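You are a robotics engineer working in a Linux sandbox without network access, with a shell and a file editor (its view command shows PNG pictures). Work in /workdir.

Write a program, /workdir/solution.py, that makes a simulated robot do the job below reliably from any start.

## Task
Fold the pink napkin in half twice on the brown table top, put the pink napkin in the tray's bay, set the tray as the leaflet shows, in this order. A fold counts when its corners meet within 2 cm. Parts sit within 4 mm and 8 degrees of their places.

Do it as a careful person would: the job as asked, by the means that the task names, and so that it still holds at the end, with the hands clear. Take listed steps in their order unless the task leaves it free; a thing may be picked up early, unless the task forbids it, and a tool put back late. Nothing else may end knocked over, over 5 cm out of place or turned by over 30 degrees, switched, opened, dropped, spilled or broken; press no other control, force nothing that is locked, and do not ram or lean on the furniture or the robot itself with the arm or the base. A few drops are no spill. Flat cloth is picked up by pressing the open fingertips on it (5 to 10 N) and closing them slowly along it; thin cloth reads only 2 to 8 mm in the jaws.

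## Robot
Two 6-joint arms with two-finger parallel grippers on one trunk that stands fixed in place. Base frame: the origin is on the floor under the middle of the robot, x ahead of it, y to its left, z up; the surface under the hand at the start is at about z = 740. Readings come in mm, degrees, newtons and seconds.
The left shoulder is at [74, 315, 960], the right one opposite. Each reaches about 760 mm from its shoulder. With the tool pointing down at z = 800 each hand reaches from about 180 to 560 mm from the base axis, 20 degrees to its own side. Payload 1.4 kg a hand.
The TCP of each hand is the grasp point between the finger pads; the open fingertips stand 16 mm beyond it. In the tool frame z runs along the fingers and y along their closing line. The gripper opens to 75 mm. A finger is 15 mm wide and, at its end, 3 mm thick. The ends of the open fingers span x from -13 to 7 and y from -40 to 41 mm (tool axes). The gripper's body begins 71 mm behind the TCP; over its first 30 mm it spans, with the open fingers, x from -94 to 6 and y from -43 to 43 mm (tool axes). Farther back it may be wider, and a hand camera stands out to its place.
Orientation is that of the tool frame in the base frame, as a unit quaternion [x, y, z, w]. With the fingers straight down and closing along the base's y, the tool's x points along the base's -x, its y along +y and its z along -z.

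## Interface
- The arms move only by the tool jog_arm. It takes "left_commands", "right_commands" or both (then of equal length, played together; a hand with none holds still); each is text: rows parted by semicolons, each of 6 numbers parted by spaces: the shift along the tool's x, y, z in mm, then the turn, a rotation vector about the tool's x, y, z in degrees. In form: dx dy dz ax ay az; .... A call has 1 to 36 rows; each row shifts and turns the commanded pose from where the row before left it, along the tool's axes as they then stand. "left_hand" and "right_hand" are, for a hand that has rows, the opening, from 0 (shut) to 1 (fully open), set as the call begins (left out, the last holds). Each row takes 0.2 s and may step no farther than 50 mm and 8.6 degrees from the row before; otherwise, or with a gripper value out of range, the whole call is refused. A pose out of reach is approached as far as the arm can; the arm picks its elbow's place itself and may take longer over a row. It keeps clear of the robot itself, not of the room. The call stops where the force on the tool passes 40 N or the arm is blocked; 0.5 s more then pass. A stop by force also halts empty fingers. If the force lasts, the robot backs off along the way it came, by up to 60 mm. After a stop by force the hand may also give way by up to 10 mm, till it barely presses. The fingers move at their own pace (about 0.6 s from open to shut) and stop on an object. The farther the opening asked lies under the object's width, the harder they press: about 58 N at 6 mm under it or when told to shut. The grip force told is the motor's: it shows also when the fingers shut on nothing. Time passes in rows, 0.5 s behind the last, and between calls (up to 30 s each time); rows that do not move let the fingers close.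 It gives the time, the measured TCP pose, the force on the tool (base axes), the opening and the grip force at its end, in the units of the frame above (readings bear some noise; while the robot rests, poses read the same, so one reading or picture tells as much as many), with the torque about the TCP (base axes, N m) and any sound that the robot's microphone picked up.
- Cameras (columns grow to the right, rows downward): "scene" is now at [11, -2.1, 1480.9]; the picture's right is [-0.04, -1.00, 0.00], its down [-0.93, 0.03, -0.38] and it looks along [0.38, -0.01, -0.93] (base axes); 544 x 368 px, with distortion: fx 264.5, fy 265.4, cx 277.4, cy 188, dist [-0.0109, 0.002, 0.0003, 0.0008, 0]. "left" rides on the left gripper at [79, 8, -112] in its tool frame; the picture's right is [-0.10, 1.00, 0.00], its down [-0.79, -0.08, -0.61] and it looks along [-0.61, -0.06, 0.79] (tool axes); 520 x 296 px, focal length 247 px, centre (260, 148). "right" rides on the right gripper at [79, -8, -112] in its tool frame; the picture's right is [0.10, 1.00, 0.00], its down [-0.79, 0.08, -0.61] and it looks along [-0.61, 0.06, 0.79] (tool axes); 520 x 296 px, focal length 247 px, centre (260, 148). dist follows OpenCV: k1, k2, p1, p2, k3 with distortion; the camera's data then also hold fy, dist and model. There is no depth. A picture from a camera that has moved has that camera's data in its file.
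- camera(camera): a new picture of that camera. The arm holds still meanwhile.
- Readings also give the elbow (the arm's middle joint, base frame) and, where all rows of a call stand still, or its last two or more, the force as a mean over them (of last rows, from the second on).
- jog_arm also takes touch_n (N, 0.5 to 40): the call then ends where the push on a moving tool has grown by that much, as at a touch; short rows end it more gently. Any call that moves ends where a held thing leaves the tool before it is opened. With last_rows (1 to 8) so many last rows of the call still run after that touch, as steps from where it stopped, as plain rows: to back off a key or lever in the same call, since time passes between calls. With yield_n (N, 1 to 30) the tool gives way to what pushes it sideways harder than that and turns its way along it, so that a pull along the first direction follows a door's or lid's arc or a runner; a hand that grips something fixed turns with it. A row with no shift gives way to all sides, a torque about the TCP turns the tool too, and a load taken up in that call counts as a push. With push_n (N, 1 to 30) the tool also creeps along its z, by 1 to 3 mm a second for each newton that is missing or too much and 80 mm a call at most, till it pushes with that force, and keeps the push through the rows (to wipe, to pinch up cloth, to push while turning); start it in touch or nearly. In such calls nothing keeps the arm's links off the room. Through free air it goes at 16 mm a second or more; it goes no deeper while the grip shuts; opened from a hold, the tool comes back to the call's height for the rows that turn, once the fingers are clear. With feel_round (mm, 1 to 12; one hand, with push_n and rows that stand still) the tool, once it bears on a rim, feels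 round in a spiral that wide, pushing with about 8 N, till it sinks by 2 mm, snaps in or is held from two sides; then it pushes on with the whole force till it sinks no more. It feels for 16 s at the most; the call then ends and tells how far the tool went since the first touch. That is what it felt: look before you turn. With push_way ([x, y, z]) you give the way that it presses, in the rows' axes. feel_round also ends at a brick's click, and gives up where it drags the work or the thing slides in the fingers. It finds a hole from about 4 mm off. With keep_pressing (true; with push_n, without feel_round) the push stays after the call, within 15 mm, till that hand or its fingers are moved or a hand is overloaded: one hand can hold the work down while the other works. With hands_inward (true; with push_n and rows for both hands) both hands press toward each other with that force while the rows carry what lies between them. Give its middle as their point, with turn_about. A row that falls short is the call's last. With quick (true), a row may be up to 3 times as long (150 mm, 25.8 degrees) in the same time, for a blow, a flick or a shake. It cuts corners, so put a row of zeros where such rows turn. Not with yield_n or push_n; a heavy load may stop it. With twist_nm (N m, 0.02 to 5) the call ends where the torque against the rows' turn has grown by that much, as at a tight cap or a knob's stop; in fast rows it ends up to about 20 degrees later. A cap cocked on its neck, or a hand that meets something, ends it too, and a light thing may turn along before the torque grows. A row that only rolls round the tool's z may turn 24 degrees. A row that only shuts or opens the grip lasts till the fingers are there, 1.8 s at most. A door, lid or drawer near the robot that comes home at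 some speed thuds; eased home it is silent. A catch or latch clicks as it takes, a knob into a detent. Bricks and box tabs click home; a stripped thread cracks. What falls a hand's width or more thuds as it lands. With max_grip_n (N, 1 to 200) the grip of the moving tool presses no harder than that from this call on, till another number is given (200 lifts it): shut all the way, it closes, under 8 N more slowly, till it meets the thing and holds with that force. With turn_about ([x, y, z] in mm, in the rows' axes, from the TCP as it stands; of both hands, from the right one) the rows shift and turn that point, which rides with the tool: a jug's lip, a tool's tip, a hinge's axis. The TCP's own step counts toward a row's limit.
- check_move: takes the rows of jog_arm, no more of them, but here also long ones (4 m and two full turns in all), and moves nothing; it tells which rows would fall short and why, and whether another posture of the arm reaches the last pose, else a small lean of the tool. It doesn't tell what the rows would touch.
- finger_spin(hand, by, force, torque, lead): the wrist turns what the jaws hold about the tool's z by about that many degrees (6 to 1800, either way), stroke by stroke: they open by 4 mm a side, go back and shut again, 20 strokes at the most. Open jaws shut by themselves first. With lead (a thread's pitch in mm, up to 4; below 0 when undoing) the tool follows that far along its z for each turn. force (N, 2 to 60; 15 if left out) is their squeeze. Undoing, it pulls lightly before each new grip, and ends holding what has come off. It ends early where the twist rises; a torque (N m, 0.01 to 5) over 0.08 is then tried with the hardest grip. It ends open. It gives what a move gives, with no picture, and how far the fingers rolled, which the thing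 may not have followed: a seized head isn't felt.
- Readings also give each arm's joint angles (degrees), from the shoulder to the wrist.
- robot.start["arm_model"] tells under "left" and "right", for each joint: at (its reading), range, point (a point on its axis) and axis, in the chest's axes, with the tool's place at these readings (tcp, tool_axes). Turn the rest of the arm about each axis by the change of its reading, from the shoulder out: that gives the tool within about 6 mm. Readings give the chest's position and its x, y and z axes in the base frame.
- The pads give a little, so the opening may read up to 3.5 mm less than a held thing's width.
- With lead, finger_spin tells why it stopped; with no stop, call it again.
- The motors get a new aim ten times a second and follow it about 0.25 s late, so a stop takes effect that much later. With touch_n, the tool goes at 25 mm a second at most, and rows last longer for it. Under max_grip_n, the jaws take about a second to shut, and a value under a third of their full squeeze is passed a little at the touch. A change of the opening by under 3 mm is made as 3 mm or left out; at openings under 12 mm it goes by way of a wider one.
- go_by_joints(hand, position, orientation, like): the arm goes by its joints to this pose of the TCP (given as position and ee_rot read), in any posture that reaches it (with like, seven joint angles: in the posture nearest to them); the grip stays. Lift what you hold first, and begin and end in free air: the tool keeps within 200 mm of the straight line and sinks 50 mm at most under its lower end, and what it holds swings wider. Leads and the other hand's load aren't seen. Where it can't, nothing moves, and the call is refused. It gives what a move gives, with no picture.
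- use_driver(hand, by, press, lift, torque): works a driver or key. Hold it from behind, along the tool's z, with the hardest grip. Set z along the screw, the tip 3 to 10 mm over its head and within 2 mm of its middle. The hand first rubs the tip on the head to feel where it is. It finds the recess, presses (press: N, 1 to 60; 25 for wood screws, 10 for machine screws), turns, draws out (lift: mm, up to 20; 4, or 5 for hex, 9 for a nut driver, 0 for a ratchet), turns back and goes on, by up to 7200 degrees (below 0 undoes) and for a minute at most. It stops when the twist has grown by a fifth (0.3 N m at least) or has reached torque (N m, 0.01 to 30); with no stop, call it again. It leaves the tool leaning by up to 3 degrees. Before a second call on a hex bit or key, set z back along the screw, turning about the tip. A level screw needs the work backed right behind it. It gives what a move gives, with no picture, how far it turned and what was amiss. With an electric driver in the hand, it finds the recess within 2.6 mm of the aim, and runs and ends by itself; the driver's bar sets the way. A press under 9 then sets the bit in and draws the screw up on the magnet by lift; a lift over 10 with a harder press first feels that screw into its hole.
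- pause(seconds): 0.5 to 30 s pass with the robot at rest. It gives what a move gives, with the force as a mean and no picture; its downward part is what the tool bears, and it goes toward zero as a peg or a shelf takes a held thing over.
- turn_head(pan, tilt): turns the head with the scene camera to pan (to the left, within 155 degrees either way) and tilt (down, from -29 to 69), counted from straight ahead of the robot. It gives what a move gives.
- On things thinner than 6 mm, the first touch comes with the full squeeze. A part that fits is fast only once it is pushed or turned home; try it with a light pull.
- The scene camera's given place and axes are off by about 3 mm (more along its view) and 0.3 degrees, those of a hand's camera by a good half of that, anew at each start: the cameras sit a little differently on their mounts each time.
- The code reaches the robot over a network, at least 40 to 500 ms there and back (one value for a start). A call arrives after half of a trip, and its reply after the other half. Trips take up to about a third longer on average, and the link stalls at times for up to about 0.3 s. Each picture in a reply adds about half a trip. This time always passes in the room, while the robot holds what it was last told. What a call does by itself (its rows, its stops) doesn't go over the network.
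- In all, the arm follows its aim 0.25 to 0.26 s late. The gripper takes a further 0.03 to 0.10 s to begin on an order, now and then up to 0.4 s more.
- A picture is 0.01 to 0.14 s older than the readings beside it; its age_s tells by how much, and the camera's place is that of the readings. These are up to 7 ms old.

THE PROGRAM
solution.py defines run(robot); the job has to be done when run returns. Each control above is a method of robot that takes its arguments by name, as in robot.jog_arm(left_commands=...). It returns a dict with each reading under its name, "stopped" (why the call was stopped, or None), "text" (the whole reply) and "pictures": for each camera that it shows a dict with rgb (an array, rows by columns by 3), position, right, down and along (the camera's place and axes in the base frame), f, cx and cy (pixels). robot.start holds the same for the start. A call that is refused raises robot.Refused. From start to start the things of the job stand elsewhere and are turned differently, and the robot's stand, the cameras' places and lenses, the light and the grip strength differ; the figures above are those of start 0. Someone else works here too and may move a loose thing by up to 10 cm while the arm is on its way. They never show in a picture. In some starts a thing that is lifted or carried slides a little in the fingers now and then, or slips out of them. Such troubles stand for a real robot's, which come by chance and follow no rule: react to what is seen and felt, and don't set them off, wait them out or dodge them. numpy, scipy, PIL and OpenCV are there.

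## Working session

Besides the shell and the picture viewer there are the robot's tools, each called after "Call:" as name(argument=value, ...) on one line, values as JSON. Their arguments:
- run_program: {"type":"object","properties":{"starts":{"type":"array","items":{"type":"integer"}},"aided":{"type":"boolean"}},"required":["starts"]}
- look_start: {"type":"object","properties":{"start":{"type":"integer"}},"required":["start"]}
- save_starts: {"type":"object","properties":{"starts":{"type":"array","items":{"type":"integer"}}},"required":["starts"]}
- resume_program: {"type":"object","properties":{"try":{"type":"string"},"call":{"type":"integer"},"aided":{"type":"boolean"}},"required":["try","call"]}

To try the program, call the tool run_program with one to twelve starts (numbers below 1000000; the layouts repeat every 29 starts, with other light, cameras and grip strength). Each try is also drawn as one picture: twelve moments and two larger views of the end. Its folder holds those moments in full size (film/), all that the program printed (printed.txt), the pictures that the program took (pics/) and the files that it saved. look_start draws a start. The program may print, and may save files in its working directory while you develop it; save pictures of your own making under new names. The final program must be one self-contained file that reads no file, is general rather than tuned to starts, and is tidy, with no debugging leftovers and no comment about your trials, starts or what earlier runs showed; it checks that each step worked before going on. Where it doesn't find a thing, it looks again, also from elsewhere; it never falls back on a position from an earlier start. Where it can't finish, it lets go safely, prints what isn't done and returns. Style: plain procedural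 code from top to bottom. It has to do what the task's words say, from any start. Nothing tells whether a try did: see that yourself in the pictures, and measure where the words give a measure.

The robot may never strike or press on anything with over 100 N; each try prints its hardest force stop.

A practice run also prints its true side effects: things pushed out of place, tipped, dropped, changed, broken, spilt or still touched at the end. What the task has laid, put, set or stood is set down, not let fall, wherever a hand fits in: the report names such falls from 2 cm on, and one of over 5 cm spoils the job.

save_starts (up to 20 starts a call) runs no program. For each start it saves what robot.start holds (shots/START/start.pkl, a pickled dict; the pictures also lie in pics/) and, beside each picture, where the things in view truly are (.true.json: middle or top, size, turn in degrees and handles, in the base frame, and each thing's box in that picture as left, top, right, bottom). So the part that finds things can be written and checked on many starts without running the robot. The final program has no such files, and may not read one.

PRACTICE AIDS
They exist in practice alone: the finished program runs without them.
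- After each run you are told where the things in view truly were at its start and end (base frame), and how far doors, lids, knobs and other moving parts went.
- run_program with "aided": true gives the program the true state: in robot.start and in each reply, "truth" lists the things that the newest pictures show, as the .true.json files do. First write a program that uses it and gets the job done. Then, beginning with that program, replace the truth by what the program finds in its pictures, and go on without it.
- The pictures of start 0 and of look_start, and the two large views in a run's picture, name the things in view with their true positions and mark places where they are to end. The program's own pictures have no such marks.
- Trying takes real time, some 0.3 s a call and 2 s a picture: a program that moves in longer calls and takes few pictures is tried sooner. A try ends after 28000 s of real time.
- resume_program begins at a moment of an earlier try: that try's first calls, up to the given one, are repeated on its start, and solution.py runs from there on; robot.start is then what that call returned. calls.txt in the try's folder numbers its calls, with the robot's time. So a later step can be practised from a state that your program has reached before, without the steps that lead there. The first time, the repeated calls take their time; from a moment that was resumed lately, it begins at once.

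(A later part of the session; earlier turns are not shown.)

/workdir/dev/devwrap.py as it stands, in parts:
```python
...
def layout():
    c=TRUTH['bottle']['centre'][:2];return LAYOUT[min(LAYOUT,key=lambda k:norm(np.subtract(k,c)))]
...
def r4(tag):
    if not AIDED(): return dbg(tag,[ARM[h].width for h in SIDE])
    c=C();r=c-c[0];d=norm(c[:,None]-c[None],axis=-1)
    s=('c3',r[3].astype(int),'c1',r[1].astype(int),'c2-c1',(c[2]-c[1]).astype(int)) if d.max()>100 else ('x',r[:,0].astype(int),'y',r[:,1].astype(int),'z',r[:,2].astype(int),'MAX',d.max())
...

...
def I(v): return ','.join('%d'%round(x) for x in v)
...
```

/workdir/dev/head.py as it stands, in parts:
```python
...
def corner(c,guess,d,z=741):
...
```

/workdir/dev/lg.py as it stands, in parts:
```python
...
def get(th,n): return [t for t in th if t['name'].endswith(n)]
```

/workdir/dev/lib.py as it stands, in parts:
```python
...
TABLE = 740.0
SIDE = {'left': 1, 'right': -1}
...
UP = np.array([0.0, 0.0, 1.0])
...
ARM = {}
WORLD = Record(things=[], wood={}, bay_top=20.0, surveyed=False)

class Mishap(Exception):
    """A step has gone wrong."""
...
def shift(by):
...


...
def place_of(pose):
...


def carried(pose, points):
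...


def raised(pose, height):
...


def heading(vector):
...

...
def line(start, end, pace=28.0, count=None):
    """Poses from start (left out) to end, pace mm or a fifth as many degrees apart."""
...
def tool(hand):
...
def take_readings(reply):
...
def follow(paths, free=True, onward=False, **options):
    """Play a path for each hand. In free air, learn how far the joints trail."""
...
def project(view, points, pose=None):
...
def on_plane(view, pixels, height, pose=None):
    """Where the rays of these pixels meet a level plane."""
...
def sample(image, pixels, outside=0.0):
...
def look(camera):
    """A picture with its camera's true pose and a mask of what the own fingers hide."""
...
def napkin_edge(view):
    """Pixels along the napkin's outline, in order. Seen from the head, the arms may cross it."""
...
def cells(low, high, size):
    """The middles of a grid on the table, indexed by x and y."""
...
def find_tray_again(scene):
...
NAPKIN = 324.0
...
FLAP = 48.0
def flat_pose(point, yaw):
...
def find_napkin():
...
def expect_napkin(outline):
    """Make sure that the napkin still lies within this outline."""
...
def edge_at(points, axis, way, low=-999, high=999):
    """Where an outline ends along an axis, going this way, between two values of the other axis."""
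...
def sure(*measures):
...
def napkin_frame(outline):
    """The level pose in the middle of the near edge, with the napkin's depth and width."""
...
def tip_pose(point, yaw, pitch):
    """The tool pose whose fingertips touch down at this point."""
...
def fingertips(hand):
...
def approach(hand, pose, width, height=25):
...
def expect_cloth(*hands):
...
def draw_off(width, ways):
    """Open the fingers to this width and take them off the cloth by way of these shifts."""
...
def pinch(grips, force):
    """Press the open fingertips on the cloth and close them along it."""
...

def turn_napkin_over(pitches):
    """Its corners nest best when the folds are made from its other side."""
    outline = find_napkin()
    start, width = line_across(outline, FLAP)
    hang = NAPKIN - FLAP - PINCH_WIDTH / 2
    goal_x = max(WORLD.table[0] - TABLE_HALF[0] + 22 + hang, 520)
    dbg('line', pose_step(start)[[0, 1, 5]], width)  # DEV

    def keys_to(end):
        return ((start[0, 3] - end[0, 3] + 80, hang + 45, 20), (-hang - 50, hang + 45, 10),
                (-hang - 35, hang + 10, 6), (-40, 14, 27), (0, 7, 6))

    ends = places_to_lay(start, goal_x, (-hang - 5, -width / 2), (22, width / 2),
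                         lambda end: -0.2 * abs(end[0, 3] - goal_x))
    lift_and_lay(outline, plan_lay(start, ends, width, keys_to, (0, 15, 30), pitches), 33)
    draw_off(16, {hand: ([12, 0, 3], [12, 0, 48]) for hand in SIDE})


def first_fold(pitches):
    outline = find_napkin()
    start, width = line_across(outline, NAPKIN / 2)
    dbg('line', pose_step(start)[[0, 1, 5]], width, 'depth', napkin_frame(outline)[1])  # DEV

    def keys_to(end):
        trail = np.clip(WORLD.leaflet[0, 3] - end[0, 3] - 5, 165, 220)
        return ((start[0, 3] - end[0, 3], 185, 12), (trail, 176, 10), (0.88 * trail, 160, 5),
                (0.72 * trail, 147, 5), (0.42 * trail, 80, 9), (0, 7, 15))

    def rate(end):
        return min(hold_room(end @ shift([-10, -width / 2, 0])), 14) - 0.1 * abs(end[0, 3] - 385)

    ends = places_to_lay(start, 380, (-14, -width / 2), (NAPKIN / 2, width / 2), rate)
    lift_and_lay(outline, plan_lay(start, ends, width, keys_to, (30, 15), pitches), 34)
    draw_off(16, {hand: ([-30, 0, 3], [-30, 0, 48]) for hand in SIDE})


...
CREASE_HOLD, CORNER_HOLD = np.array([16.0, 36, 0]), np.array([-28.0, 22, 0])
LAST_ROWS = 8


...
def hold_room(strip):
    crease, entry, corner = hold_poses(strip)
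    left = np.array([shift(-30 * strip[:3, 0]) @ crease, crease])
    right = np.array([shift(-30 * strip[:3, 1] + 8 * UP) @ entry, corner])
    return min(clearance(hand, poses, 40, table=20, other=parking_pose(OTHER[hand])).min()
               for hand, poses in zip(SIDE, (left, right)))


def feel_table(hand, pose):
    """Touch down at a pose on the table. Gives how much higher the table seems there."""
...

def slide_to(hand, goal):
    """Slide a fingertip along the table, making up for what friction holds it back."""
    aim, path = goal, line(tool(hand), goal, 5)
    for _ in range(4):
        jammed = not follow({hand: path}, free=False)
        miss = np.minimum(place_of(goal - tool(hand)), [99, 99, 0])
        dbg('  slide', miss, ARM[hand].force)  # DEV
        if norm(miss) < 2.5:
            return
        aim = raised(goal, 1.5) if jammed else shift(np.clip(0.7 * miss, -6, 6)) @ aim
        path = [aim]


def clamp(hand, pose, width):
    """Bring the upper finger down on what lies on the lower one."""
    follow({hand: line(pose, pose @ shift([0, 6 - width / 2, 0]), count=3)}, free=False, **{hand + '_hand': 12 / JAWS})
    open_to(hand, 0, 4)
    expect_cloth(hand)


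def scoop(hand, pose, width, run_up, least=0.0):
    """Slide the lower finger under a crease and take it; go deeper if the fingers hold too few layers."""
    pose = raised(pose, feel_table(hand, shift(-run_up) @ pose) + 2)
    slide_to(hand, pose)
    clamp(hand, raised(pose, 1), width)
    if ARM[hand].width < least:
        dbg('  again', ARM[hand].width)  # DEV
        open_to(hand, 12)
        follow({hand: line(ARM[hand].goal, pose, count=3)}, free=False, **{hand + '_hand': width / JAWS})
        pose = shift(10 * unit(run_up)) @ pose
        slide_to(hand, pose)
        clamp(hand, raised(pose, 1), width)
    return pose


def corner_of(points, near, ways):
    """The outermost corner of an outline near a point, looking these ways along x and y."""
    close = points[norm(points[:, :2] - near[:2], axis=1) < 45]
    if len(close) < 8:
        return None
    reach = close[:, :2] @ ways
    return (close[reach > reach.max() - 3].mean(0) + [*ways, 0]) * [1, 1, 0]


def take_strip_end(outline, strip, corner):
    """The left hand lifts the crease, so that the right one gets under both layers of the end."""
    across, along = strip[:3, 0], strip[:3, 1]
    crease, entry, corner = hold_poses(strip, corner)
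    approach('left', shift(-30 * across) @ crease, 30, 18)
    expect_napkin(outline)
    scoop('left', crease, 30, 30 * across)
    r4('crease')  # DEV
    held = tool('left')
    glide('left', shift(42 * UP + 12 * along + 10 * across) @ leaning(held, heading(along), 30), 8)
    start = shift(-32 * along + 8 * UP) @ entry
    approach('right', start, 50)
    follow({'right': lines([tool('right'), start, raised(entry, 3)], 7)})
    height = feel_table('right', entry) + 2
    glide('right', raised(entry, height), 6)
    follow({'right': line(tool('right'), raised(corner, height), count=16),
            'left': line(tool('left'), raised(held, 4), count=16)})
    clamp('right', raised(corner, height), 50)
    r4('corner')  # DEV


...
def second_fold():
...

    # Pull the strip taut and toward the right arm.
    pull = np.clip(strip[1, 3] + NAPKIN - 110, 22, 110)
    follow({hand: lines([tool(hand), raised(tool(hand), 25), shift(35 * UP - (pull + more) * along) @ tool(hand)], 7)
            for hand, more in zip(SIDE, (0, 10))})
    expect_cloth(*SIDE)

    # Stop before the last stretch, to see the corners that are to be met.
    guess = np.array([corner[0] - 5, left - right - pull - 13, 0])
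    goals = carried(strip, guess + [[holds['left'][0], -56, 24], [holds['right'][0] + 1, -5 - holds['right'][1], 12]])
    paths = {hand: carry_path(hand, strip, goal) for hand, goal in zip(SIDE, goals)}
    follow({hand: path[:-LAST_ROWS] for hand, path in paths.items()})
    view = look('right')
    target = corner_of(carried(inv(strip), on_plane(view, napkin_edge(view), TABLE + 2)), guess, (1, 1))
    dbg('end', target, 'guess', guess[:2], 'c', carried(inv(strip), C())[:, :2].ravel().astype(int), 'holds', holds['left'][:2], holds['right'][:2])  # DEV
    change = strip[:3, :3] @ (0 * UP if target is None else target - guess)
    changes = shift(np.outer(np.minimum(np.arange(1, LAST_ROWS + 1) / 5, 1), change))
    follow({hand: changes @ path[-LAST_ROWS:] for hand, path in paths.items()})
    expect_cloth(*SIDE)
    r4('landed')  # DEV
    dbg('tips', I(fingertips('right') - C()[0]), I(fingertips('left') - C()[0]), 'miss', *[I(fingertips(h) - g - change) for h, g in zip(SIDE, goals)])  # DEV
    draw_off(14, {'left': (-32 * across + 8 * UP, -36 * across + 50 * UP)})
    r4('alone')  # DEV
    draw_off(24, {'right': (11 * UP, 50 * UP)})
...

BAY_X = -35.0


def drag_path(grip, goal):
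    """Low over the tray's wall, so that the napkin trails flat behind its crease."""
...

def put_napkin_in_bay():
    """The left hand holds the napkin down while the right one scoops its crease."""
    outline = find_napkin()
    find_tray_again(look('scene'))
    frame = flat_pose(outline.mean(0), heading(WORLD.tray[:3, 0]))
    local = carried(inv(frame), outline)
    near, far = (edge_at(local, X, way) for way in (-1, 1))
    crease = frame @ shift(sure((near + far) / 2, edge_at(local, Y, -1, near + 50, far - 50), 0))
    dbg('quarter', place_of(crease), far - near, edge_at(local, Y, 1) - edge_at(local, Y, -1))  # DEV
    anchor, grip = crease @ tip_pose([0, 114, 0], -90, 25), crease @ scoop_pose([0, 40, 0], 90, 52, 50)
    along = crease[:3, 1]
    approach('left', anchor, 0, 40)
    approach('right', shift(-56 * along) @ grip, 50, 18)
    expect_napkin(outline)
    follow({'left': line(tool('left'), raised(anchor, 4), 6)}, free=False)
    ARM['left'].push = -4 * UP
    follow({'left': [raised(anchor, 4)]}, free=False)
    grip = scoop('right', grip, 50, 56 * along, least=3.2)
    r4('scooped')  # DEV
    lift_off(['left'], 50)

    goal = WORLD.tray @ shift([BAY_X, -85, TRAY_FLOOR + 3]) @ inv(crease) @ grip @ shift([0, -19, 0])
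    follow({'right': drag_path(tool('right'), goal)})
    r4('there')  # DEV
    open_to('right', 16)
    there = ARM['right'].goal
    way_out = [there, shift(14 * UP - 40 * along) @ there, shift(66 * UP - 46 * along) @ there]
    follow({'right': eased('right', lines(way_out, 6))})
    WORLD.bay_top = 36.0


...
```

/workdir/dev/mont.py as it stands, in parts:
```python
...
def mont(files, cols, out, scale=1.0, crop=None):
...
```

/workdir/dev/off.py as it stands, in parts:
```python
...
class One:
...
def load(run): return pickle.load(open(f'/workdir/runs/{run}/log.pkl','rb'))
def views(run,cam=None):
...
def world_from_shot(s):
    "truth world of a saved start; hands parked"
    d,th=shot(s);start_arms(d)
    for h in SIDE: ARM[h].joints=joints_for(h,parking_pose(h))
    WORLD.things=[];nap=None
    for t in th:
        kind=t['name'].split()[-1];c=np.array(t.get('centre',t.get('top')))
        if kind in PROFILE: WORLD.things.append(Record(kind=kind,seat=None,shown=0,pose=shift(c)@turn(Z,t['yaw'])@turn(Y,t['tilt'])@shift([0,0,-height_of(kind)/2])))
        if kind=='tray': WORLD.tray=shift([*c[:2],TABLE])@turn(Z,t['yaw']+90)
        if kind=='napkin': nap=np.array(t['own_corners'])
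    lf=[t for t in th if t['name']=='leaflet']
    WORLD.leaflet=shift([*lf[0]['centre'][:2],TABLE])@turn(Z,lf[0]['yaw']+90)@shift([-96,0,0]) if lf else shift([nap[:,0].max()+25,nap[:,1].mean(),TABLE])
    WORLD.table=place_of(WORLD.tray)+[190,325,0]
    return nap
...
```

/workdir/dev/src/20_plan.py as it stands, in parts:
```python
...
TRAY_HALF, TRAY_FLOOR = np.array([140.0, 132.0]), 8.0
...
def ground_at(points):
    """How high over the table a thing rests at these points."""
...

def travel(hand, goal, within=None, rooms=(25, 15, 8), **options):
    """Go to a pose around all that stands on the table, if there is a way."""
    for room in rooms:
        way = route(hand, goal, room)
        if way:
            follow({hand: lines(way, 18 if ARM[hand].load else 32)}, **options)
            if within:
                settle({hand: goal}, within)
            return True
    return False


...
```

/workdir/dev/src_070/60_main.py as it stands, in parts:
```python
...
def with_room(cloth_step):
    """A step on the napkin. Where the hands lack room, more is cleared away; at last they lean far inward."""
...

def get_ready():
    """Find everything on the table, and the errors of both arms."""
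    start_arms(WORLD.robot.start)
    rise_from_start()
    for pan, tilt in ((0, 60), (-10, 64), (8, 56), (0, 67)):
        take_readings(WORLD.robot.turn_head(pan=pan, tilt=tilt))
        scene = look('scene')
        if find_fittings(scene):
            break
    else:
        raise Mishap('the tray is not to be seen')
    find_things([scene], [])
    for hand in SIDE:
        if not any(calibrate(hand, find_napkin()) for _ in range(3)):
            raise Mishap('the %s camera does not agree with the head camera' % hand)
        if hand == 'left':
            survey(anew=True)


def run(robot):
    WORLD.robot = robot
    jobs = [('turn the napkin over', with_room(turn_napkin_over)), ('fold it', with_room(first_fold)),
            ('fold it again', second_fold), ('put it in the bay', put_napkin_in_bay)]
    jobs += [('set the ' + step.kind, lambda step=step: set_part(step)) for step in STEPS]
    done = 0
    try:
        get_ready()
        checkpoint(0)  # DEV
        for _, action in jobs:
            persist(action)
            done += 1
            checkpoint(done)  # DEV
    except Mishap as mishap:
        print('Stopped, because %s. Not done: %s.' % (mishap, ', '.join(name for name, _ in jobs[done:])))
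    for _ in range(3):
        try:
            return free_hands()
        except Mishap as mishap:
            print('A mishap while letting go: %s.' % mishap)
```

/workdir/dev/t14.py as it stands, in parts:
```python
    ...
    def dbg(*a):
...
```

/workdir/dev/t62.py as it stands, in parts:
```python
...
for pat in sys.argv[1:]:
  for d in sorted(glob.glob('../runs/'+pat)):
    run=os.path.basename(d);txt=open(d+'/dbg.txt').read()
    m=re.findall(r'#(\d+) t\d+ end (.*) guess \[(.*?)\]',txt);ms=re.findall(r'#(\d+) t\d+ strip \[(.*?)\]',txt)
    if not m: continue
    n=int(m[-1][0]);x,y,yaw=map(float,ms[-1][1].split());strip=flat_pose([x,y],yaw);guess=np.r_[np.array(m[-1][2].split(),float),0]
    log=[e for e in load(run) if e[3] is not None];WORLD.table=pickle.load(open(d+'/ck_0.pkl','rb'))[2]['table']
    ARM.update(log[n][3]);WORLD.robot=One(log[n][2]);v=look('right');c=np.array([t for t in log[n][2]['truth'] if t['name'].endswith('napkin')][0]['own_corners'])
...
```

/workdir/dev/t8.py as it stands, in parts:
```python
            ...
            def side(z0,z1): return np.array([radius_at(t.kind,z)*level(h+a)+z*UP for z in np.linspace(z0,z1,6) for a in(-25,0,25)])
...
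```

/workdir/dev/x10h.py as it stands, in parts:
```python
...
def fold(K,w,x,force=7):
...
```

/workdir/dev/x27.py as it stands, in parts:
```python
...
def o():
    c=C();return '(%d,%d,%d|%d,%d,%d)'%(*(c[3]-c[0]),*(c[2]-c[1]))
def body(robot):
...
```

View /tmp/m.png

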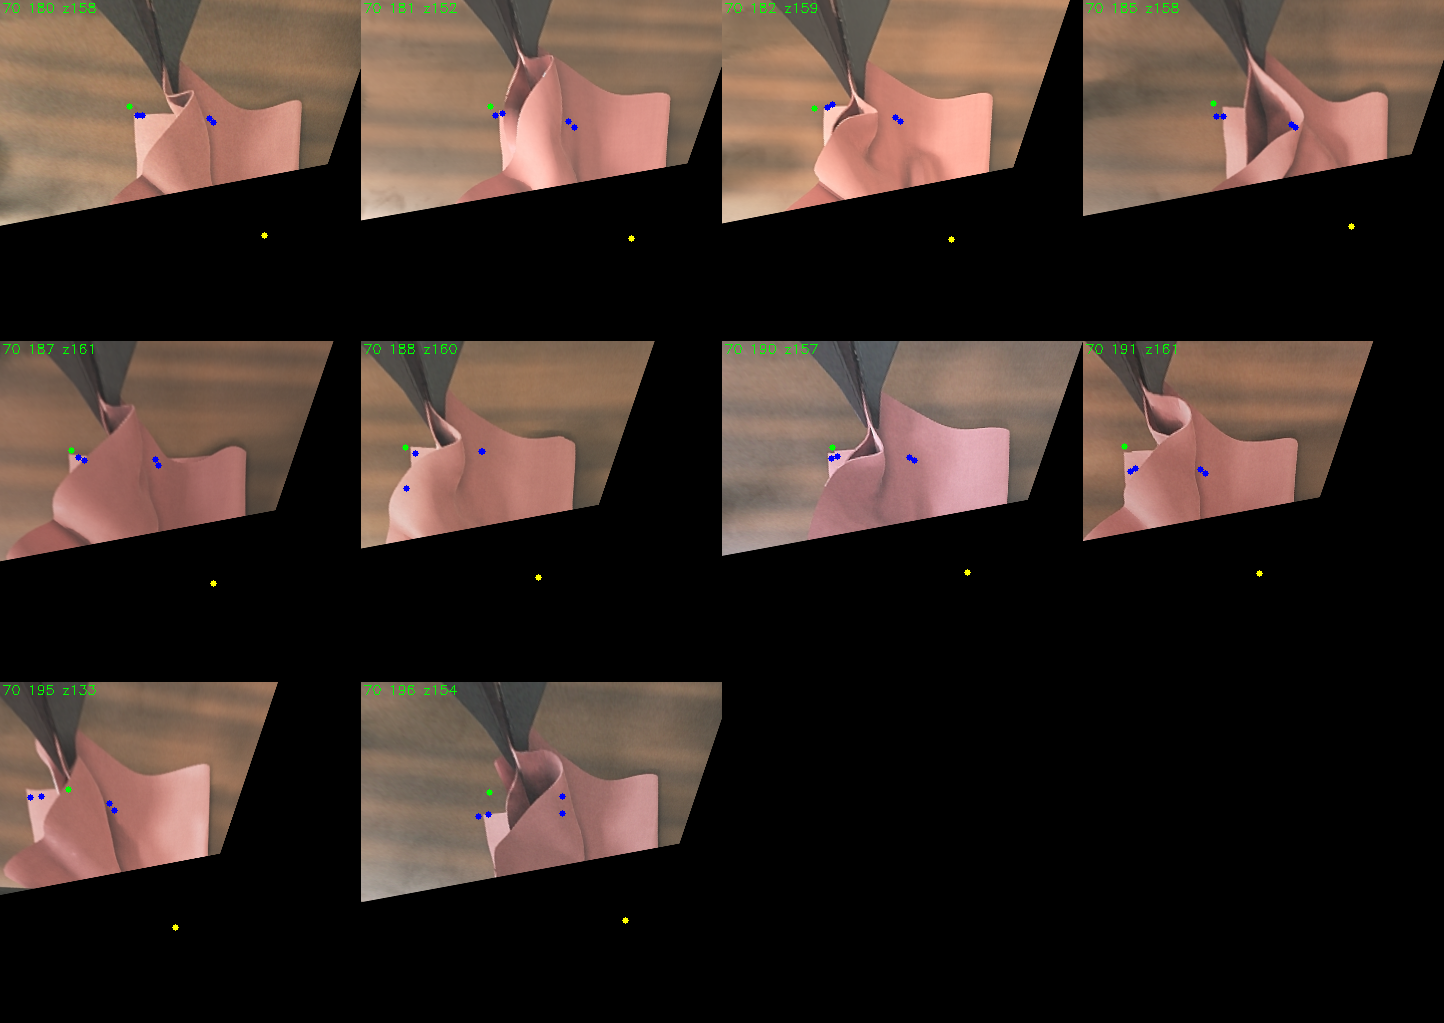

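```bash
cd /workdir/dev; cat > t61.py <<'E'
from off import *
import glob,re,os
rows=[]
for pat in sys.argv[1:]:
  for d in sorted(glob.glob('../runs/'+pat)):
    run=os.path.basename(d);txt=open(d+'/dbg.txt').read()
    m=re.findall(r'#(\d+) t\d+ end (.*) guess \[(.*?)\]',txt);ms=re.findall(r'#(\d+) t\d+ strip \[(.*?)\]',txt)
    if not m: continue
    n=int(m[-1][0]);x,y,yaw=map(float,ms[-1][1].split());strip=flat_pose([x,y],yaw);guess=np.r_[np.array(m[-1][2].split(),float),0]
    log=[e for e in load(run) if e[3] is not None];WORLD.table=pickle.load(open(d+'/ck_0.pkl','rb'))[2]['table']
    def vw(i):
        ARM.update(log[i][3]);WORLD.robot=One(log[i][2]);return look(log[i][1]['camera']),np.array([t for t in log[i][2]['truth'] if t['name'].endswith('napkin')][0]['own_corners'])
    if log[n][1].get('camera')!='right': continue
    v,c=vw(n);c=carried(inv(strip),c);P=carried(inv(strip),on_plane(v,napkin_edge(v),TABLE+2))
    s,c_0=vw(int(ms[-1][0]));O=carried(inv(strip),on_plane(s,napkin_edge(s),TABLE+2));c_0=carried(inv(strip),c_0)
    L0=edge_at(O,Y,1,40,140);B0=np.array([edge_at(O,X,1,L0-50,L0-12),edge_at(O,Y,1,110,145)])
    T=corner_of(P,guess,(1,1));T=np.full(3,np.nan) if T is None else T
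    k=int(re.findall(r'#(\d+) t\d+ corner ',txt)[-1]);tips=[]
    for i in (k,k+1):
        take_readings(log[i][2]);tips.append(carried(inv(strip),np.array([fingertips(h) for h in SIDE])))
    moved=tips[1]-tips[0];pull=np.clip(y+NAPKIN-110,22,110)
    print(run[1:3],'%3s'%run[9:],'pull %3d'%pull,'moved',moved[0,:2],moved[1,:2],'c0 slid',(c[0]-c_0[0])[:2],'-tip',(c[0]-c_0[0]-moved[1])[:2],'direct-B0-tip',T[:2]-B0-moved[1,:2],'direct-guess',(T-guess)[:2])
E
python3 t61.py '069*' '070*'
```

```text
69   0 pull 110 moved [  -1.8 -109.1] [  -1.4 -118.6] c0 slid [ -17.9 -134.4] -tip [-16.6 -15.9] direct-B0-tip [-12.4 -12.8] direct-guess [-4.1 -6.3]
69  12 pull  22 moved [  0.5 -22. ] [ -2.1 -32. ] c0 slid [ -9.2 -53. ] -tip [ -7.1 -21. ] direct-B0-tip [ -7.9 -15.8] direct-guess [ -5.7 -10.5]
69 146 pull  74 moved [ -0.4 -74.9] [ -0.7 -84.2] c0 slid [-15.2 -96. ] -tip [-14.5 -11.7] direct-B0-tip [-14.4 -11.3] direct-guess [-4.9 -4.5]
69 148 pull 110 moved [  -0.3 -108.2] [  -2.2 -119.6] c0 slid [  -7.6 -139. ] -tip [ -5.4 -19.3] direct-B0-tip [ -6.2 -13.7] direct-guess [-1.2 -8.1]
69 150 pull  22 moved [  1.1 -22.4] [  3.6 -30.7] c0 slid [ -7.9 -41.5] -tip [-11.5 -10.8] direct-B0-tip [-6.6 -9.2] direct-guess [ 4.2 -1.7]
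69 155 pull  22 moved [  0.1 -23.2] [ -4.3 -29.3] c0 slid [-17.  -46.7] -tip [-12.7 -17.4] direct-B0-tip [-7.  -9.6] direct-guess [-4.7 -2.8]
69 160 pull 104 moved [   0.9 -104.8] [  -2.8 -114.4] c0 slid [ -23.9 -122.1] -tip [-21.1  -7.7] direct-B0-tip [-21.1   3.3] direct-guess [-42.1   6.4]
69 164 pull  22 moved [ -0.7 -20.8] [  0.1 -31.4] c0 slid [ -4.3 -47.9] -tip [ -4.5 -16.5] direct-B0-tip [ -0.2 -10.7] direct-guess [ 7.7 -3. ]
69  18 pull  78 moved [ -0.1 -78.9] [ -0.6 -91.1] c0 slid [   3. -104.] -tip [  3.6 -12.9] direct-B0-tip [  1.4 -11.1] direct-guess [ 8.4 -3.3]
69   2 pull  35 moved [ -1.  -35.2] [ -0.3 -44.6] c0 slid [ -8. -62.] -tip [ -7.7 -17.4] direct-B0-tip [ -5.3 -11.6] direct-guess [-0.5 -4.5]
69  20 pull 110 moved [  -0.6 -110.8] [  -0.2 -120.3] c0 slid [ -10.5 -135.6] -tip [-10.3 -15.3] direct-B0-tip [-10.6 -14. ] direct-guess [-5.5 -8.5]
69   4 pull  69 moved [  0.3 -70.5] [ -1.4 -79.8] c0 slid [-10.5 -96.2] -tip [ -9.1 -16.4] direct-B0-tip [-10.1 -15.9] direct-guess [ -3.5 -11. ]
70 180 pull 110 moved [   0.4 -108.8] [  -0.6 -119.7] c0 slid [ -13.6 -130.4] -tip [-13.  -10.7] direct-B0-tip [-13.4  -9.7] direct-guess [-7.1 -4.5]
70 181 pull 110 moved [  -1.  -108.7] [   0.2 -120.9] c0 slid [  -7. -135.] -tip [ -7.2 -14.1] direct-B0-tip [ 14.5 -21.6] direct-guess [ 19.8 -15.8]
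70 182 pull  73 moved [ -0.9 -73.2] [ -0.8 -83. ] c0 slid [ -4.7 -97.9] -tip [ -3.9 -14.9] direct-B0-tip [ -7.  -15.5] direct-guess [ 1.  -9.4]
70 185 pull 110 moved [   1.1 -108.9] [  -1.  -119.4] c0 slid [  -2.7 -134.1] -tip [ -1.6 -14.6] direct-B0-tip [ -3.  -14.5] direct-guess [-3.2 -8.5]
70 187 pull  51 moved [ -1.  -51.7] [  1.7 -59.7] c0 slid [-20.8 -69.1] -tip [-22.5  -9.4] direct-B0-tip [-19.1  -4. ] direct-guess [-3.4  3.4]
70 188 pull  22 moved [ -0.6 -23. ] [ -0.9 -32.6] c0 slid [-12.1 -41.6] -tip [-11.2  -9.1] direct-B0-tip [ -5.3 -13. ] direct-guess [ 1.1 -4.1]
70 190 pull  90 moved [ -0.7 -88.8] [ -0.1 -97.6] c0 slid [  -5.6 -103.2] -tip [-5.5 -5.6] direct-B0-tip [-11.   -3.8] direct-guess [-5.8  5.2]
70 191 pull  22 moved [  1.2 -21.9] [ -3.1 -30.7] c0 slid [-13.6 -44.4] -tip [-10.5 -13.8] direct-B0-tip [-10.4  -6.1] direct-guess [-5.2  1.2]
70 195 pull  48 moved [  0.3 -19. ] [  0.2 -26.4] c0 slid [-10.9 -28. ] -tip [-11.1  -1.6] direct-B0-tip [-5.6  5.1] direct-guess [ 1.1 42.9]
70 196 pull 110 moved [  -1.  -110.8] [  -3.7 -119.3] c0 slid [ -29.1 -118.5] -tip [-25.4   0.9] direct-B0-tip [-14.5  -8.2] direct-guess [-13.7  -1.3]
```

```bash
cd /workdir/dev; cat > t63.py <<'E'
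from off import *
import glob,re,os
# rectified tray after the transfer
ims=[]
for pat in sys.argv[1:]:
  for d in sorted(glob.glob('../runs/'+pat)):
    run=os.path.basename(d);txt=open(d+'/dbg.txt').read()
    m=re.findall(r'#(\d+) t\d+ CHECKPOINT 4',txt)
    if not m: continue
    vs=[v for v in views(run,'scene') if v.n>=int(m[-1])]
    if not vs: continue
    v=vs[0];T=pickle.load(open(d+'/ck_4.pkl','rb'))[2]['tray']
    g=cells((-160,-170),(140,200),1)[::-1,::-1];g=carried(T,g.reshape(-1,3)*[1,1,0]+14*UP).reshape(g.shape)
    im=sample(v.rgb,project(v,g))[...,::-1].astype(np.uint8).copy();cv2.putText(im,run[1:3]+' '+run[9:]+' %d,%d,%d'%(*T[:2,3],heading(T[:3,0])),(2,12),0,.45,(0,255,0),1);ims.append(im)
mont(ims,4,'/tmp/m.png')
E
python3 t63.py '070*'
```

```text
(no output)
```

View /tmp/m.png

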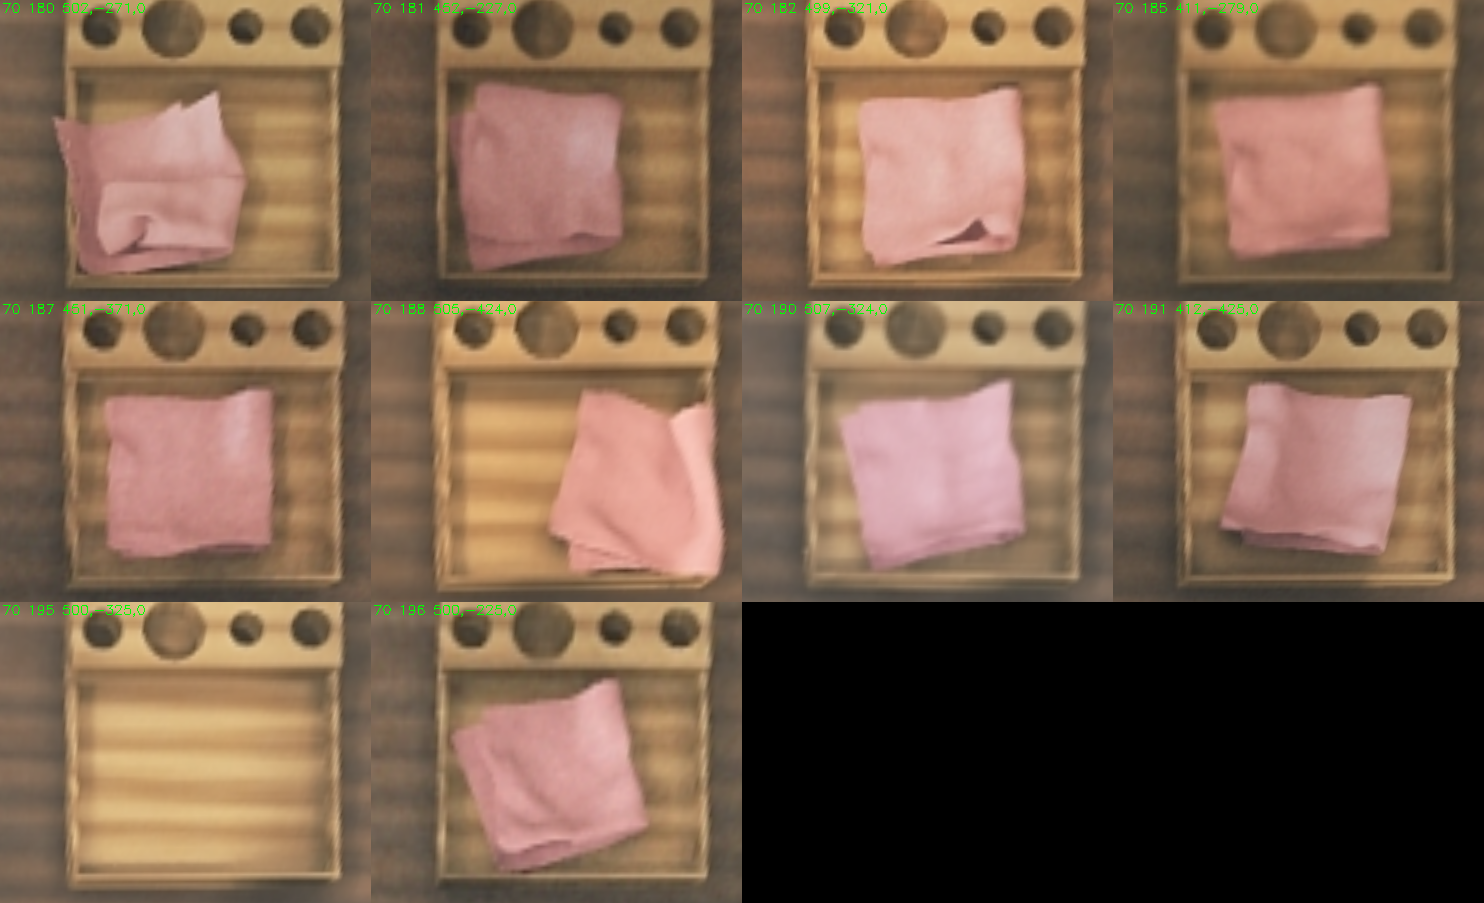

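```bash
cd /workdir/dev; python3 t41.py
```

```text
run       | hold c1-tip, c2-tip (z) | left hold  | tip-c0 | c0 slid | final c1-tip c2-tip | c1-c0 | c2-c0| c3-c0 | max
070  180 |   23 -13   20 -17  32 | -104   4  -95 -20 |  -31 -36  13 |    5  -2 |   24  34   29  35 |  -12  -5   -7  -4    0  -8  13
070  181 |   21  -7   15 -15  31 | -106   0 -100 -21 |   -3 -50  14 |    5  -6 |   23  34   27  30 |   20 -18   24 -22    1  -8  32
070  182 |   30 -11   25 -17  29 | -102   6  -94 -22 |  -33 -31  14 |    4  -5 |   36  35   35  32 |    6  -1    5  -4    2  -5   6
070  185 |   12  -9    9 -14  34 | -113  -1 -105 -20 |  -20 -42  10 |    6 -10 |   19  41   17  38 |    0  -3   -2  -6   -1  -7   7
070  187 |   27 -16   22 -18  31 | -100   3  -92 -20 |  -28 -23  14 |    4  -7 |   30  32   31  28 |    0   8    1   4   -3  -6  14
070  188 |   32 -15   32  -9  34 | -103   1  -99 -24 |  -17 -31  15 |   -1   2 |   29  58   40  35 |    7  20   18  -3  -35   5  54
070  190 |   21  -9   18 -16  29 | -110   4 -105 -26 |  -21 -34  14 |    4   1 |   17  36   20  32 |   -6   0   -3  -4    2  -6  10
070  191 |   11 -12    8 -17  32 | -105  -1  -98 -21 |  -13 -31  14 |    4  -6 |    9  34   19  36 |   -8   2    2   4    3  -6  13
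070  195 |   25  -9   19 -15  34 | -104  -1  -89  -9 |  -23 -56  34 |    4   9 |   28  45   42  30 |    5 -12   18 -26    1 -15  42
070  196 |   16  -6   33 -10  23 |  -99   6  -94 -25 |  -21 -48  13 |    0   4 |   17  30   37  31 |   -4 -19   16 -17    1 -12  31
```

```bash
cd /workdir/dev; python3 - <<'E'
p='src/10_core.py';s=open(p).read()
s=s.replace("WORLD = Record(things=[], wood={}, bay_top=20.0, surveyed=False)","WORLD = Record(things=[], wood={}, bay_top=20.0, surveyed=False, turns=0)")
open(p,'w').write(s)
p='src/20_plan.py';s=open(p).read()
s=s.replace("rooms=(25, 15, 8), **options","rooms=(25, 15, 8, 2), **options")
open(p,'w').write(s)
p='src/40_napkin.py';s=open(p).read()
def rep(a,b):
    global s
    assert s.count(a)==1,a
    s=s.replace(a,b)
def between(a,b,new):
    global s
    i=s.index(a);j=s.index(b,i) if b else len(s)
    s=s[:i]+new+s[j:]
rep('''def turn_napkin_over(pitches):
    """Its corners nest best when the folds are made from its other side."""
''','''def flip(pitches):
    """Lift the napkin near its near edge and lay it down away from the robot. A flap stays on top."""
''')
rep("+ 22 + hang, 520)","+ 22 + hang, 550)")
rep('''def first_fold(pitches):
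''','''def lies_smooth():
    """Whether both sides of the flipped napkin have their full length, so that no pleat hides in them."""
    outline = find_napkin()
    near, _, width = napkin_frame(outline)
    local, bands = carried(inv(near), outline), [sorted(side * (width / 2 - np.array([14, 50]))) for side in (1, -1)]
    depths = np.array([edge_at(local, X, 1, *band) - edge_at(local, X, -1, *band) for band in bands])
    dbg('smooth', depths, heading(near[:3, 0]))  # DEV
    return (abs(depths - (NAPKIN - FLAP - 1)) < 11).all() and abs(heading(near[:3, 0])) < 5.5


def turn_napkin_over(pitches):
    """Its corners nest best when the folds are made from its other side."""
    while WORLD.turns % 2 == 0 or (WORLD.turns < 5 and not lies_smooth()):
        flip(pitches)
        WORLD.turns += 1


def first_fold(pitches):
''')
between('def slide_to(','def clamp(','''def slide_to(hand, goal):
    """Slide a fingertip along just over the table, making up step by step for what the joints lag."""
    lead = np.zeros(3)
    for pose in [*line(raised(tool(hand), goal[2, 3] - tool(hand)[2, 3]), goal, 6.5), goal]:
        follow({hand: [shift(lead) @ pose]}, free=False, onward=True)
        lead = np.clip(lead + 0.6 * place_of(pose - tool(hand)), -7, 7)
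        dbg('  slide', I(place_of(pose - tool(hand))))  # DEV


''')
between('def scoop(hand','def corner_of','')
rep('''    approach('left', shift(-30 * across) @ crease, 30, 18)
    expect_napkin(outline)
    scoop('left', crease, 30, 30 * across)
''','''    approach('left', shift(-RUN_UP * across) @ crease, 30, 18)
    expect_napkin(outline)
    crease = raised(crease, feel_table('left', shift(-RUN_UP * across) @ crease) + 1.5)
    slide_to('left', crease)
    clamp('left', raised(crease, 1.5), 30)
''')
rep("left = np.array([shift(-30 * strip[:3, 0]) @ crease, crease])","left = np.array([shift(-RUN_UP * strip[:3, 0]) @ crease, crease])")
rep("LAST_ROWS = 8\n","RUN_UP = 40.0\nLAST_ROWS = 8\n")
rep('''    guess = np.array([corner[0] - 5, left - right - pull - 13, 0])
    goals = carried(strip, guess + [[holds['left'][0], -56, 24], [holds['right'][0] + 1, -5 - holds['right'][1], 12]])
''','''    pulled = (corner + holds['right'] - carried(inv(strip), fingertips('right')[None])[0])[Y]
    guess = np.array([corner[0] - 7, left - right - pulled - 8, 0])
    goals = carried(strip, guess + [[holds['left'][0], -51, 24], [holds['right'][0] + 2, -holds['right'][1], 12]])
''')
rep("(0 * UP if target is None else target - guess)","(0 * UP if target is None or norm(target - guess) > 15 else target - guess)")
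between("def put_napkin_in_bay",None,'''def put_napkin_in_bay():
    """Pinch it across its crease, with one fingertip on the table, and draw it into the bay."""
    outline = find_napkin()
    find_tray_again(look('scene'))
    frame = flat_pose(outline.mean(0), heading(WORLD.tray[:3, 0]))
    local = carried(inv(frame), outline)
    near, far = (edge_at(local, X, way) for way in (-1, 1))
    crease = frame @ shift(sure((near + far) / 2, edge_at(local, Y, -1, near + 50, far - 50), 0))
    dbg('quarter', place_of(crease), far - near, edge_at(local, Y, 1) - edge_at(local, Y, -1))  # DEV
    grip = crease @ tip_pose([0, BITE[0], 3], 0, 0)
    goal = WORLD.tray @ shift([BAY_X, -77, TRAY_FLOOR + 6]) @ inv(crease) @ grip
    grip = raised(grip, ground_at(place_of(crease)[None])[0])
    approach('right', grip, BITE[1], 35)
    expect_napkin(outline)
    pinch({'right': grip}, 7)
    expect_cloth('right')
    follow({'right': drag_path(tool('right'), goal)})
    r4('there')  # DEV
    draw_off(BITE[1], {'right': (12 * UP, 60 * UP)})
    WORLD.bay_top = 36.0
    local = carried(inv(WORLD.tray), find_napkin())
    dbg('bay', *[edge_at(local, axis, way) for axis in (X, Y) for way in (-1, 1)])  # DEV
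    if np.percentile(local[:, Y], 90) > TRAY_HALF[Y]:
        raise Mishap('the napkin has not come into the bay')
''')
rep("BAY_X = -35.0\n","BAY_X = -35.0\nBITE = (20, 56)\n")
open(p,'w').write(s)
E
./build.sh && grep -n "def scoop\|scoop(" lib.py; cat t14.py | head -40
```

```text
1408:def scoop_pose(point, yaw, lean, width, swing=0):
from off import *
L.r4=L.checkpoint=lambda *a:0
def box(nap): return np.concatenate([np.linspace(a,b,60) for a,b in zip(nap,np.roll(nap,-1,0))])
for s in [int(a) for a in sys.argv[1:]] or range(29):
    O=[box(world_from_shot(s))];t0=time.time();out=[];E=[]
    for t in WORLD.things:
        if t.kind=='rose': t.pose=lying_pose('rose',middle_of(t)*[1,1,0]+740*UP,ROSE.get(s,90) if 'ROSE' in globals() else 60)
    L.find_napkin=lambda:O[0]
    def dbg(*a):
        if a[0]=='lay': E.append(flat_pose(a[1],a[1][2]));out.append('lay%s%s%d/%d'%(a[1].astype(int),a[2],a[3],a[4]))
        if a[0]=='CROWDED': out.append('CROWDED')
    L.dbg=dbg;L.lift_and_lay=L.draw_off=lambda *a:0
    def mv(t,p): out.append('%s>%d,%d'%(t.kind[:2],*place_of(p.goal)[:2]));t.pose=p.goal
    L.move_thing=mv
    try:
        with_room(turn_napkin_over)()
        O[0]=box(carried(E[0],np.array([[-255,162,0],[-255,-162,0],[20,-162,0],[20,162,0.]])))
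        with_room(first_fold)();out.append('hold %d'%hold_room(E[1]@shift([-10,-162,0])))
    except Mishap as m: out.append('FAIL %s'%m)
    print(s,' '.join(out).replace('  ',' '),'%.0fs'%(time.time()-t0))
```

```bash
cd /workdir/runs; for d in 06[5-9]* 070*; do awk -v d=$d '/CHECKPOINT/{c=$4} /MISHAP/{ $1="";$2="";$3=""; print d, "after ck" c ":", substr($0,1,80)}' $d/dbg.txt | uniq -c; done | grep -v "finds no way" | cut -c1-140
```

```text
      4 066_start117 after ck1:    an edge of the napkin is not to be seen
      5 066_start117 after ck2:    the napkin has been moved
      5 066_start123 after ck1:    an edge of the napkin is not to be seen
      5 066_start126 after ck0:    the hands have no room beside the napkin
      1 068_start146 after ck0:    the fingers have missed the napkin
      1 068_start146 after ck1:    the fingers have missed the napkin
      1 068_start148 after ck1:    the fingers have missed the napkin
      5 068_start148 after ck3:    the fingers have missed the napkin
      2 068_start150 after ck1:    the fingers have missed the napkin
      1 068_start155 after ck0:    the flute has slipped out
      1 068_start155 after ck0:    the vase has slipped out
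      3 068_start155 after ck2:    the fingers have missed the napkin
      5 068_start160 after ck0:    an edge of the napkin is not to be seen
      1 069_start0 after ck4:    the fingers have missed the sleeve
      3 069_start0 after ck7:    the fingers have missed the rose
      1 069_start0 after ck9:    the flute has slipped out
      1 069_start12 after ck4:    the sleeve is not where it was
      1 069_start12 after ck4:    the sleeve does not go in
      2 069_start12 after ck4:    the sleeve has slipped out
      1 069_start12 after ck5:    the bottle has swung too far in the fingers
      1 069_start146 after ck3:    stopped in row 4 (right hand): the held thing left the tool; the commanded po
      5 069_start146 after ck7:    no hand can take the rose
      1 069_start150 after ck7:    the rose does not go in
      1 069_start155 after ck6:    the place for the vase is not to be seen
      1 069_start155 after ck9:    the place for the flute is not to be seen
      1 069_start155 after ck9:    the flute has slipped out
      1 069_start155 after ck9:    the flute has not stayed where it was put
      2 069_start155 after ck9:    the flute is not where it was
      1 069_start160 after ck1:    stopped in row 6 (left hand): the arm was blocked (arm near the other arm); t
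      1 069_start160 after ck4:    the sleeve has slipped out
      1 069_start164 after ck7:    the rose does not go in
      1 069_start18 after ck7:    the rose has slipped out
      2 069_start18 after ck8:    the place for the flute is not to be seen
      1 069_start2 after ck8:    the place for the flute is not to be seen
      1 069_start2 after ck8:    the flute has swung too far in the fingers
      4 069_start2 after ck9:    the place for the flute is not to be seen
      1 069_start2 after ck9:    the flute has swung too far in the fingers
      1 069_start20 after ck7:    the fingers have missed the rose
      1 069_start4 after ck4:    stopped in row 5 (left hand): the held thing left the tool; the commanded pos
      1 069_start4 after ck4:    the sleeve has slipped out
      1 069_start4 after ck5:    the bottle has slipped out
      1 069_start4 after ck5:    the place for the bottle is not to be seen
      2 070_start180 after ck6:    no hand can take the vase
      1 070_start181 after ck0:    the bottle is not where it was
      1 070_start182 after ck0:    the fingers have missed the sleeve
      1 070_start182 after ck3:    stopped in row 4 (right hand): the held thing left the tool; the commanded po
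      1 070_start182 after ck5:    stopped in row 2 (left hand): the arm was blocked; the commanded pose is now 
      3 070_start183 after ck2:    the fingers have missed the napkin
      1 070_start187 after ck4:    the sleeve does not go in
      1 070_start187 after ck8:    the flute does not go in
      1 070_start188 after ck4:    the sleeve is not where it was
      1 070_start190 after ck5:    the bottle has slipped out
      1 070_start191 after ck4:    the fingers have missed the sleeve
```

```bash
cd /workdir/dev; python3 - <<'E'
p='src/60_main.py';s=open(p).read()
def rep(a,b):
    global s
    assert s.count(a)==1,a
    s=s.replace(a,b)
rep('''def get_ready():''','''def halve(axis, fold):
    """Fold the napkin, unless it is folded along this axis already, and make sure that it is."""
    def is_folded():
        return napkin_frame(find_napkin())[1 + axis] < 0.65 * NAPKIN

    if not is_folded():
        fold()
        if not is_folded():
            raise Mishap('the napkin has not stayed folded')


def get_ready():''')
rep('''    jobs = [('turn the napkin over', with_room(turn_napkin_over)), ('fold it', with_room(first_fold)),
            ('fold it again', second_fold), ('put it in the bay', put_napkin_in_bay)]
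''','''    jobs = [('turn the napkin over', with_room(turn_napkin_over)),
            ('fold it', lambda: halve(X, with_room(first_fold))),
            ('fold it again', lambda: halve(Y, second_fold)),
            ('put it in the bay', put_napkin_in_bay)]
''')
open(p,'w').write(s)
E
cat > x42.py <<'E'
_put=put_napkin_in_bay
def put_napkin_in_bay():
    global BITE
    BITE=(20,56) if layout0[0] in (0,3,9,12,15,22) else (14,44)
    dbg('BITE',BITE);_put()
layout0=[0];_ready=get_ready
def get_ready():
    _ready();layout0[0]=layout()
E
./exp.sh "" x42.py "STOP=4"; sed -i 's/with_room(turn_napkin_over)()/with_room(flip)()/' t14.py; timeout 500 python3 t14.py
```

```text
0 ro>333,623 lay[549 109  0][0 0]0/-301 lay[380 126  0][0 0]30/220 hold 16 4s
1 bo>453,315 sl>301,509 lay[511 15  0][0 0]0/-301 lay[380 31  0][0 0]30/173 hold 15 4s
2 lay[549 -39  0][0 0]0/-301 lay[379 -34  0][-6 0]30/220 hold 16 1s
3 sl>264,568 bo>562,372 ro>437,449 lay[550 82  0][0 0]0/-301 lay[380 107  0][-6 0]30/216 hold 16 7s
4 lay[592 -5  0][0 0]0/-301 lay[380 18  0][0 0]30/220 hold 16 0s
5 fl>561,263 bo>549,389 lay[548 -16  0][0 0]0/-301 lay[380 -24  0][0 0]30/196 hold 16 5s
6 bo>378,411 lay[592 50  0][0 0]0/-301 lay[380 75  0][0 0]30/220 hold 16 1s
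7 fl>544,597 va>440,633 bo>343,478 lay[549 109  1][0 0]0/-301 lay[379 113  1][0 0]30/220 hold 14 5s
8 sl>393,493 lay[593  0  0][-6 0]0/-301 lay[380 16  0][0 0]30/220 hold 16 6s
9 bo>571,255 ro>494,357 lay[549 -90  0][-6 0]0/-301 lay[380 -65  0][0 0]30/220 hold 16 5s
10 fl>584,335 va>411,407 ro>489,369 lay[549 -90  0][-6 0]0/-301 lay[380 -65  0][0 0]30/220 hold 16 7s
11 fl>357,521 lay[549 59  0][0 0]0/-301 lay[380 84  0][0 0]30/220 hold 16 5s
12 lay[592 -57  0][-6 0]0/-301 lay[379 -35  0][0 0]30/220 hold 15 0s
13 fl>595,308 va>615,418 lay[549 -32  0][0 0]0/-301 lay[380 -33  0][-6 0]30/220 hold 16 5s
14 bo>636,228 ro>538,431 lay[592 -90  0][20 0]0/-301 CROWDED fl>616,419 lay[380 -65  0][0 0]30/220 hold 16 6s
15 fl>456,469 bo>225,474 lay[510 33  0][0 0]0/-301 lay[360 25  0][0 0]30/180 hold 7 6s
16 bo>658,384 ro>357,452 lay[592  9  0][0 0]0/-301 fl>564,498 lay[380 34  0][0 0]30/220 hold 16 7s
17 ro>354,355 lay[549 -90  0][-14  0]0/-301 lay[380 -65  0][-14  0]30/220 hold 16 4s
18 bo>400,455 lay[592  4  0][0 0]0/-301 lay[380 20  0][0 0]30/220 hold 16 1s
19 lay[ 549 -108  0][-6 0]0/-301 lay[380 -84  0][-14  0]15/201 hold 14 1s
20 bo>557,534 lay[549 54  2][0 0]0/-301 lay[379 63  2][0 0]30/220 hold 15 1s
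21 lay[592 -4  0][-6 0]0/-301 lay[380 19  0][0 0]30/220 hold 16 0s
22 fl>590,389 bo>683,463 ro>476,551 lay[592 109  0][0 0]0/-301 lay[380 134  0][ 0 10]30/220 hold 16 6s
23 va>425,429 fl>519,381 ro>426,226 lay[549 -90  0][0 0]0/-301 lay[380 -65  0][0 0]30/220 hold 16 6s
24 lay[549 -43  0][-6 0]0/-301 lay[380 -18  0][-6 0]30/220 hold 16 0s
25 ro>461,436 lay[549  9  0][-6 0]0/-301 lay[380 34  0][0 0]30/220 hold 16 4s
26 bo>519,297 lay[549 -50  0][0 0]0/-301 lay[380 -24  0][0 0]30/220 hold 15 2s
27 sl>485,400 ro>381,504 lay[510 -32  0][0 0]0/-301 lay[380 -8  0][0 0]30/170 hold 16 7s
28 sl>434,574 bo>647,379 ro>499,535 lay[592 59  0][-6 0]0/-301 lay[380 84  0][0 0]30/220 hold 16 7s
```

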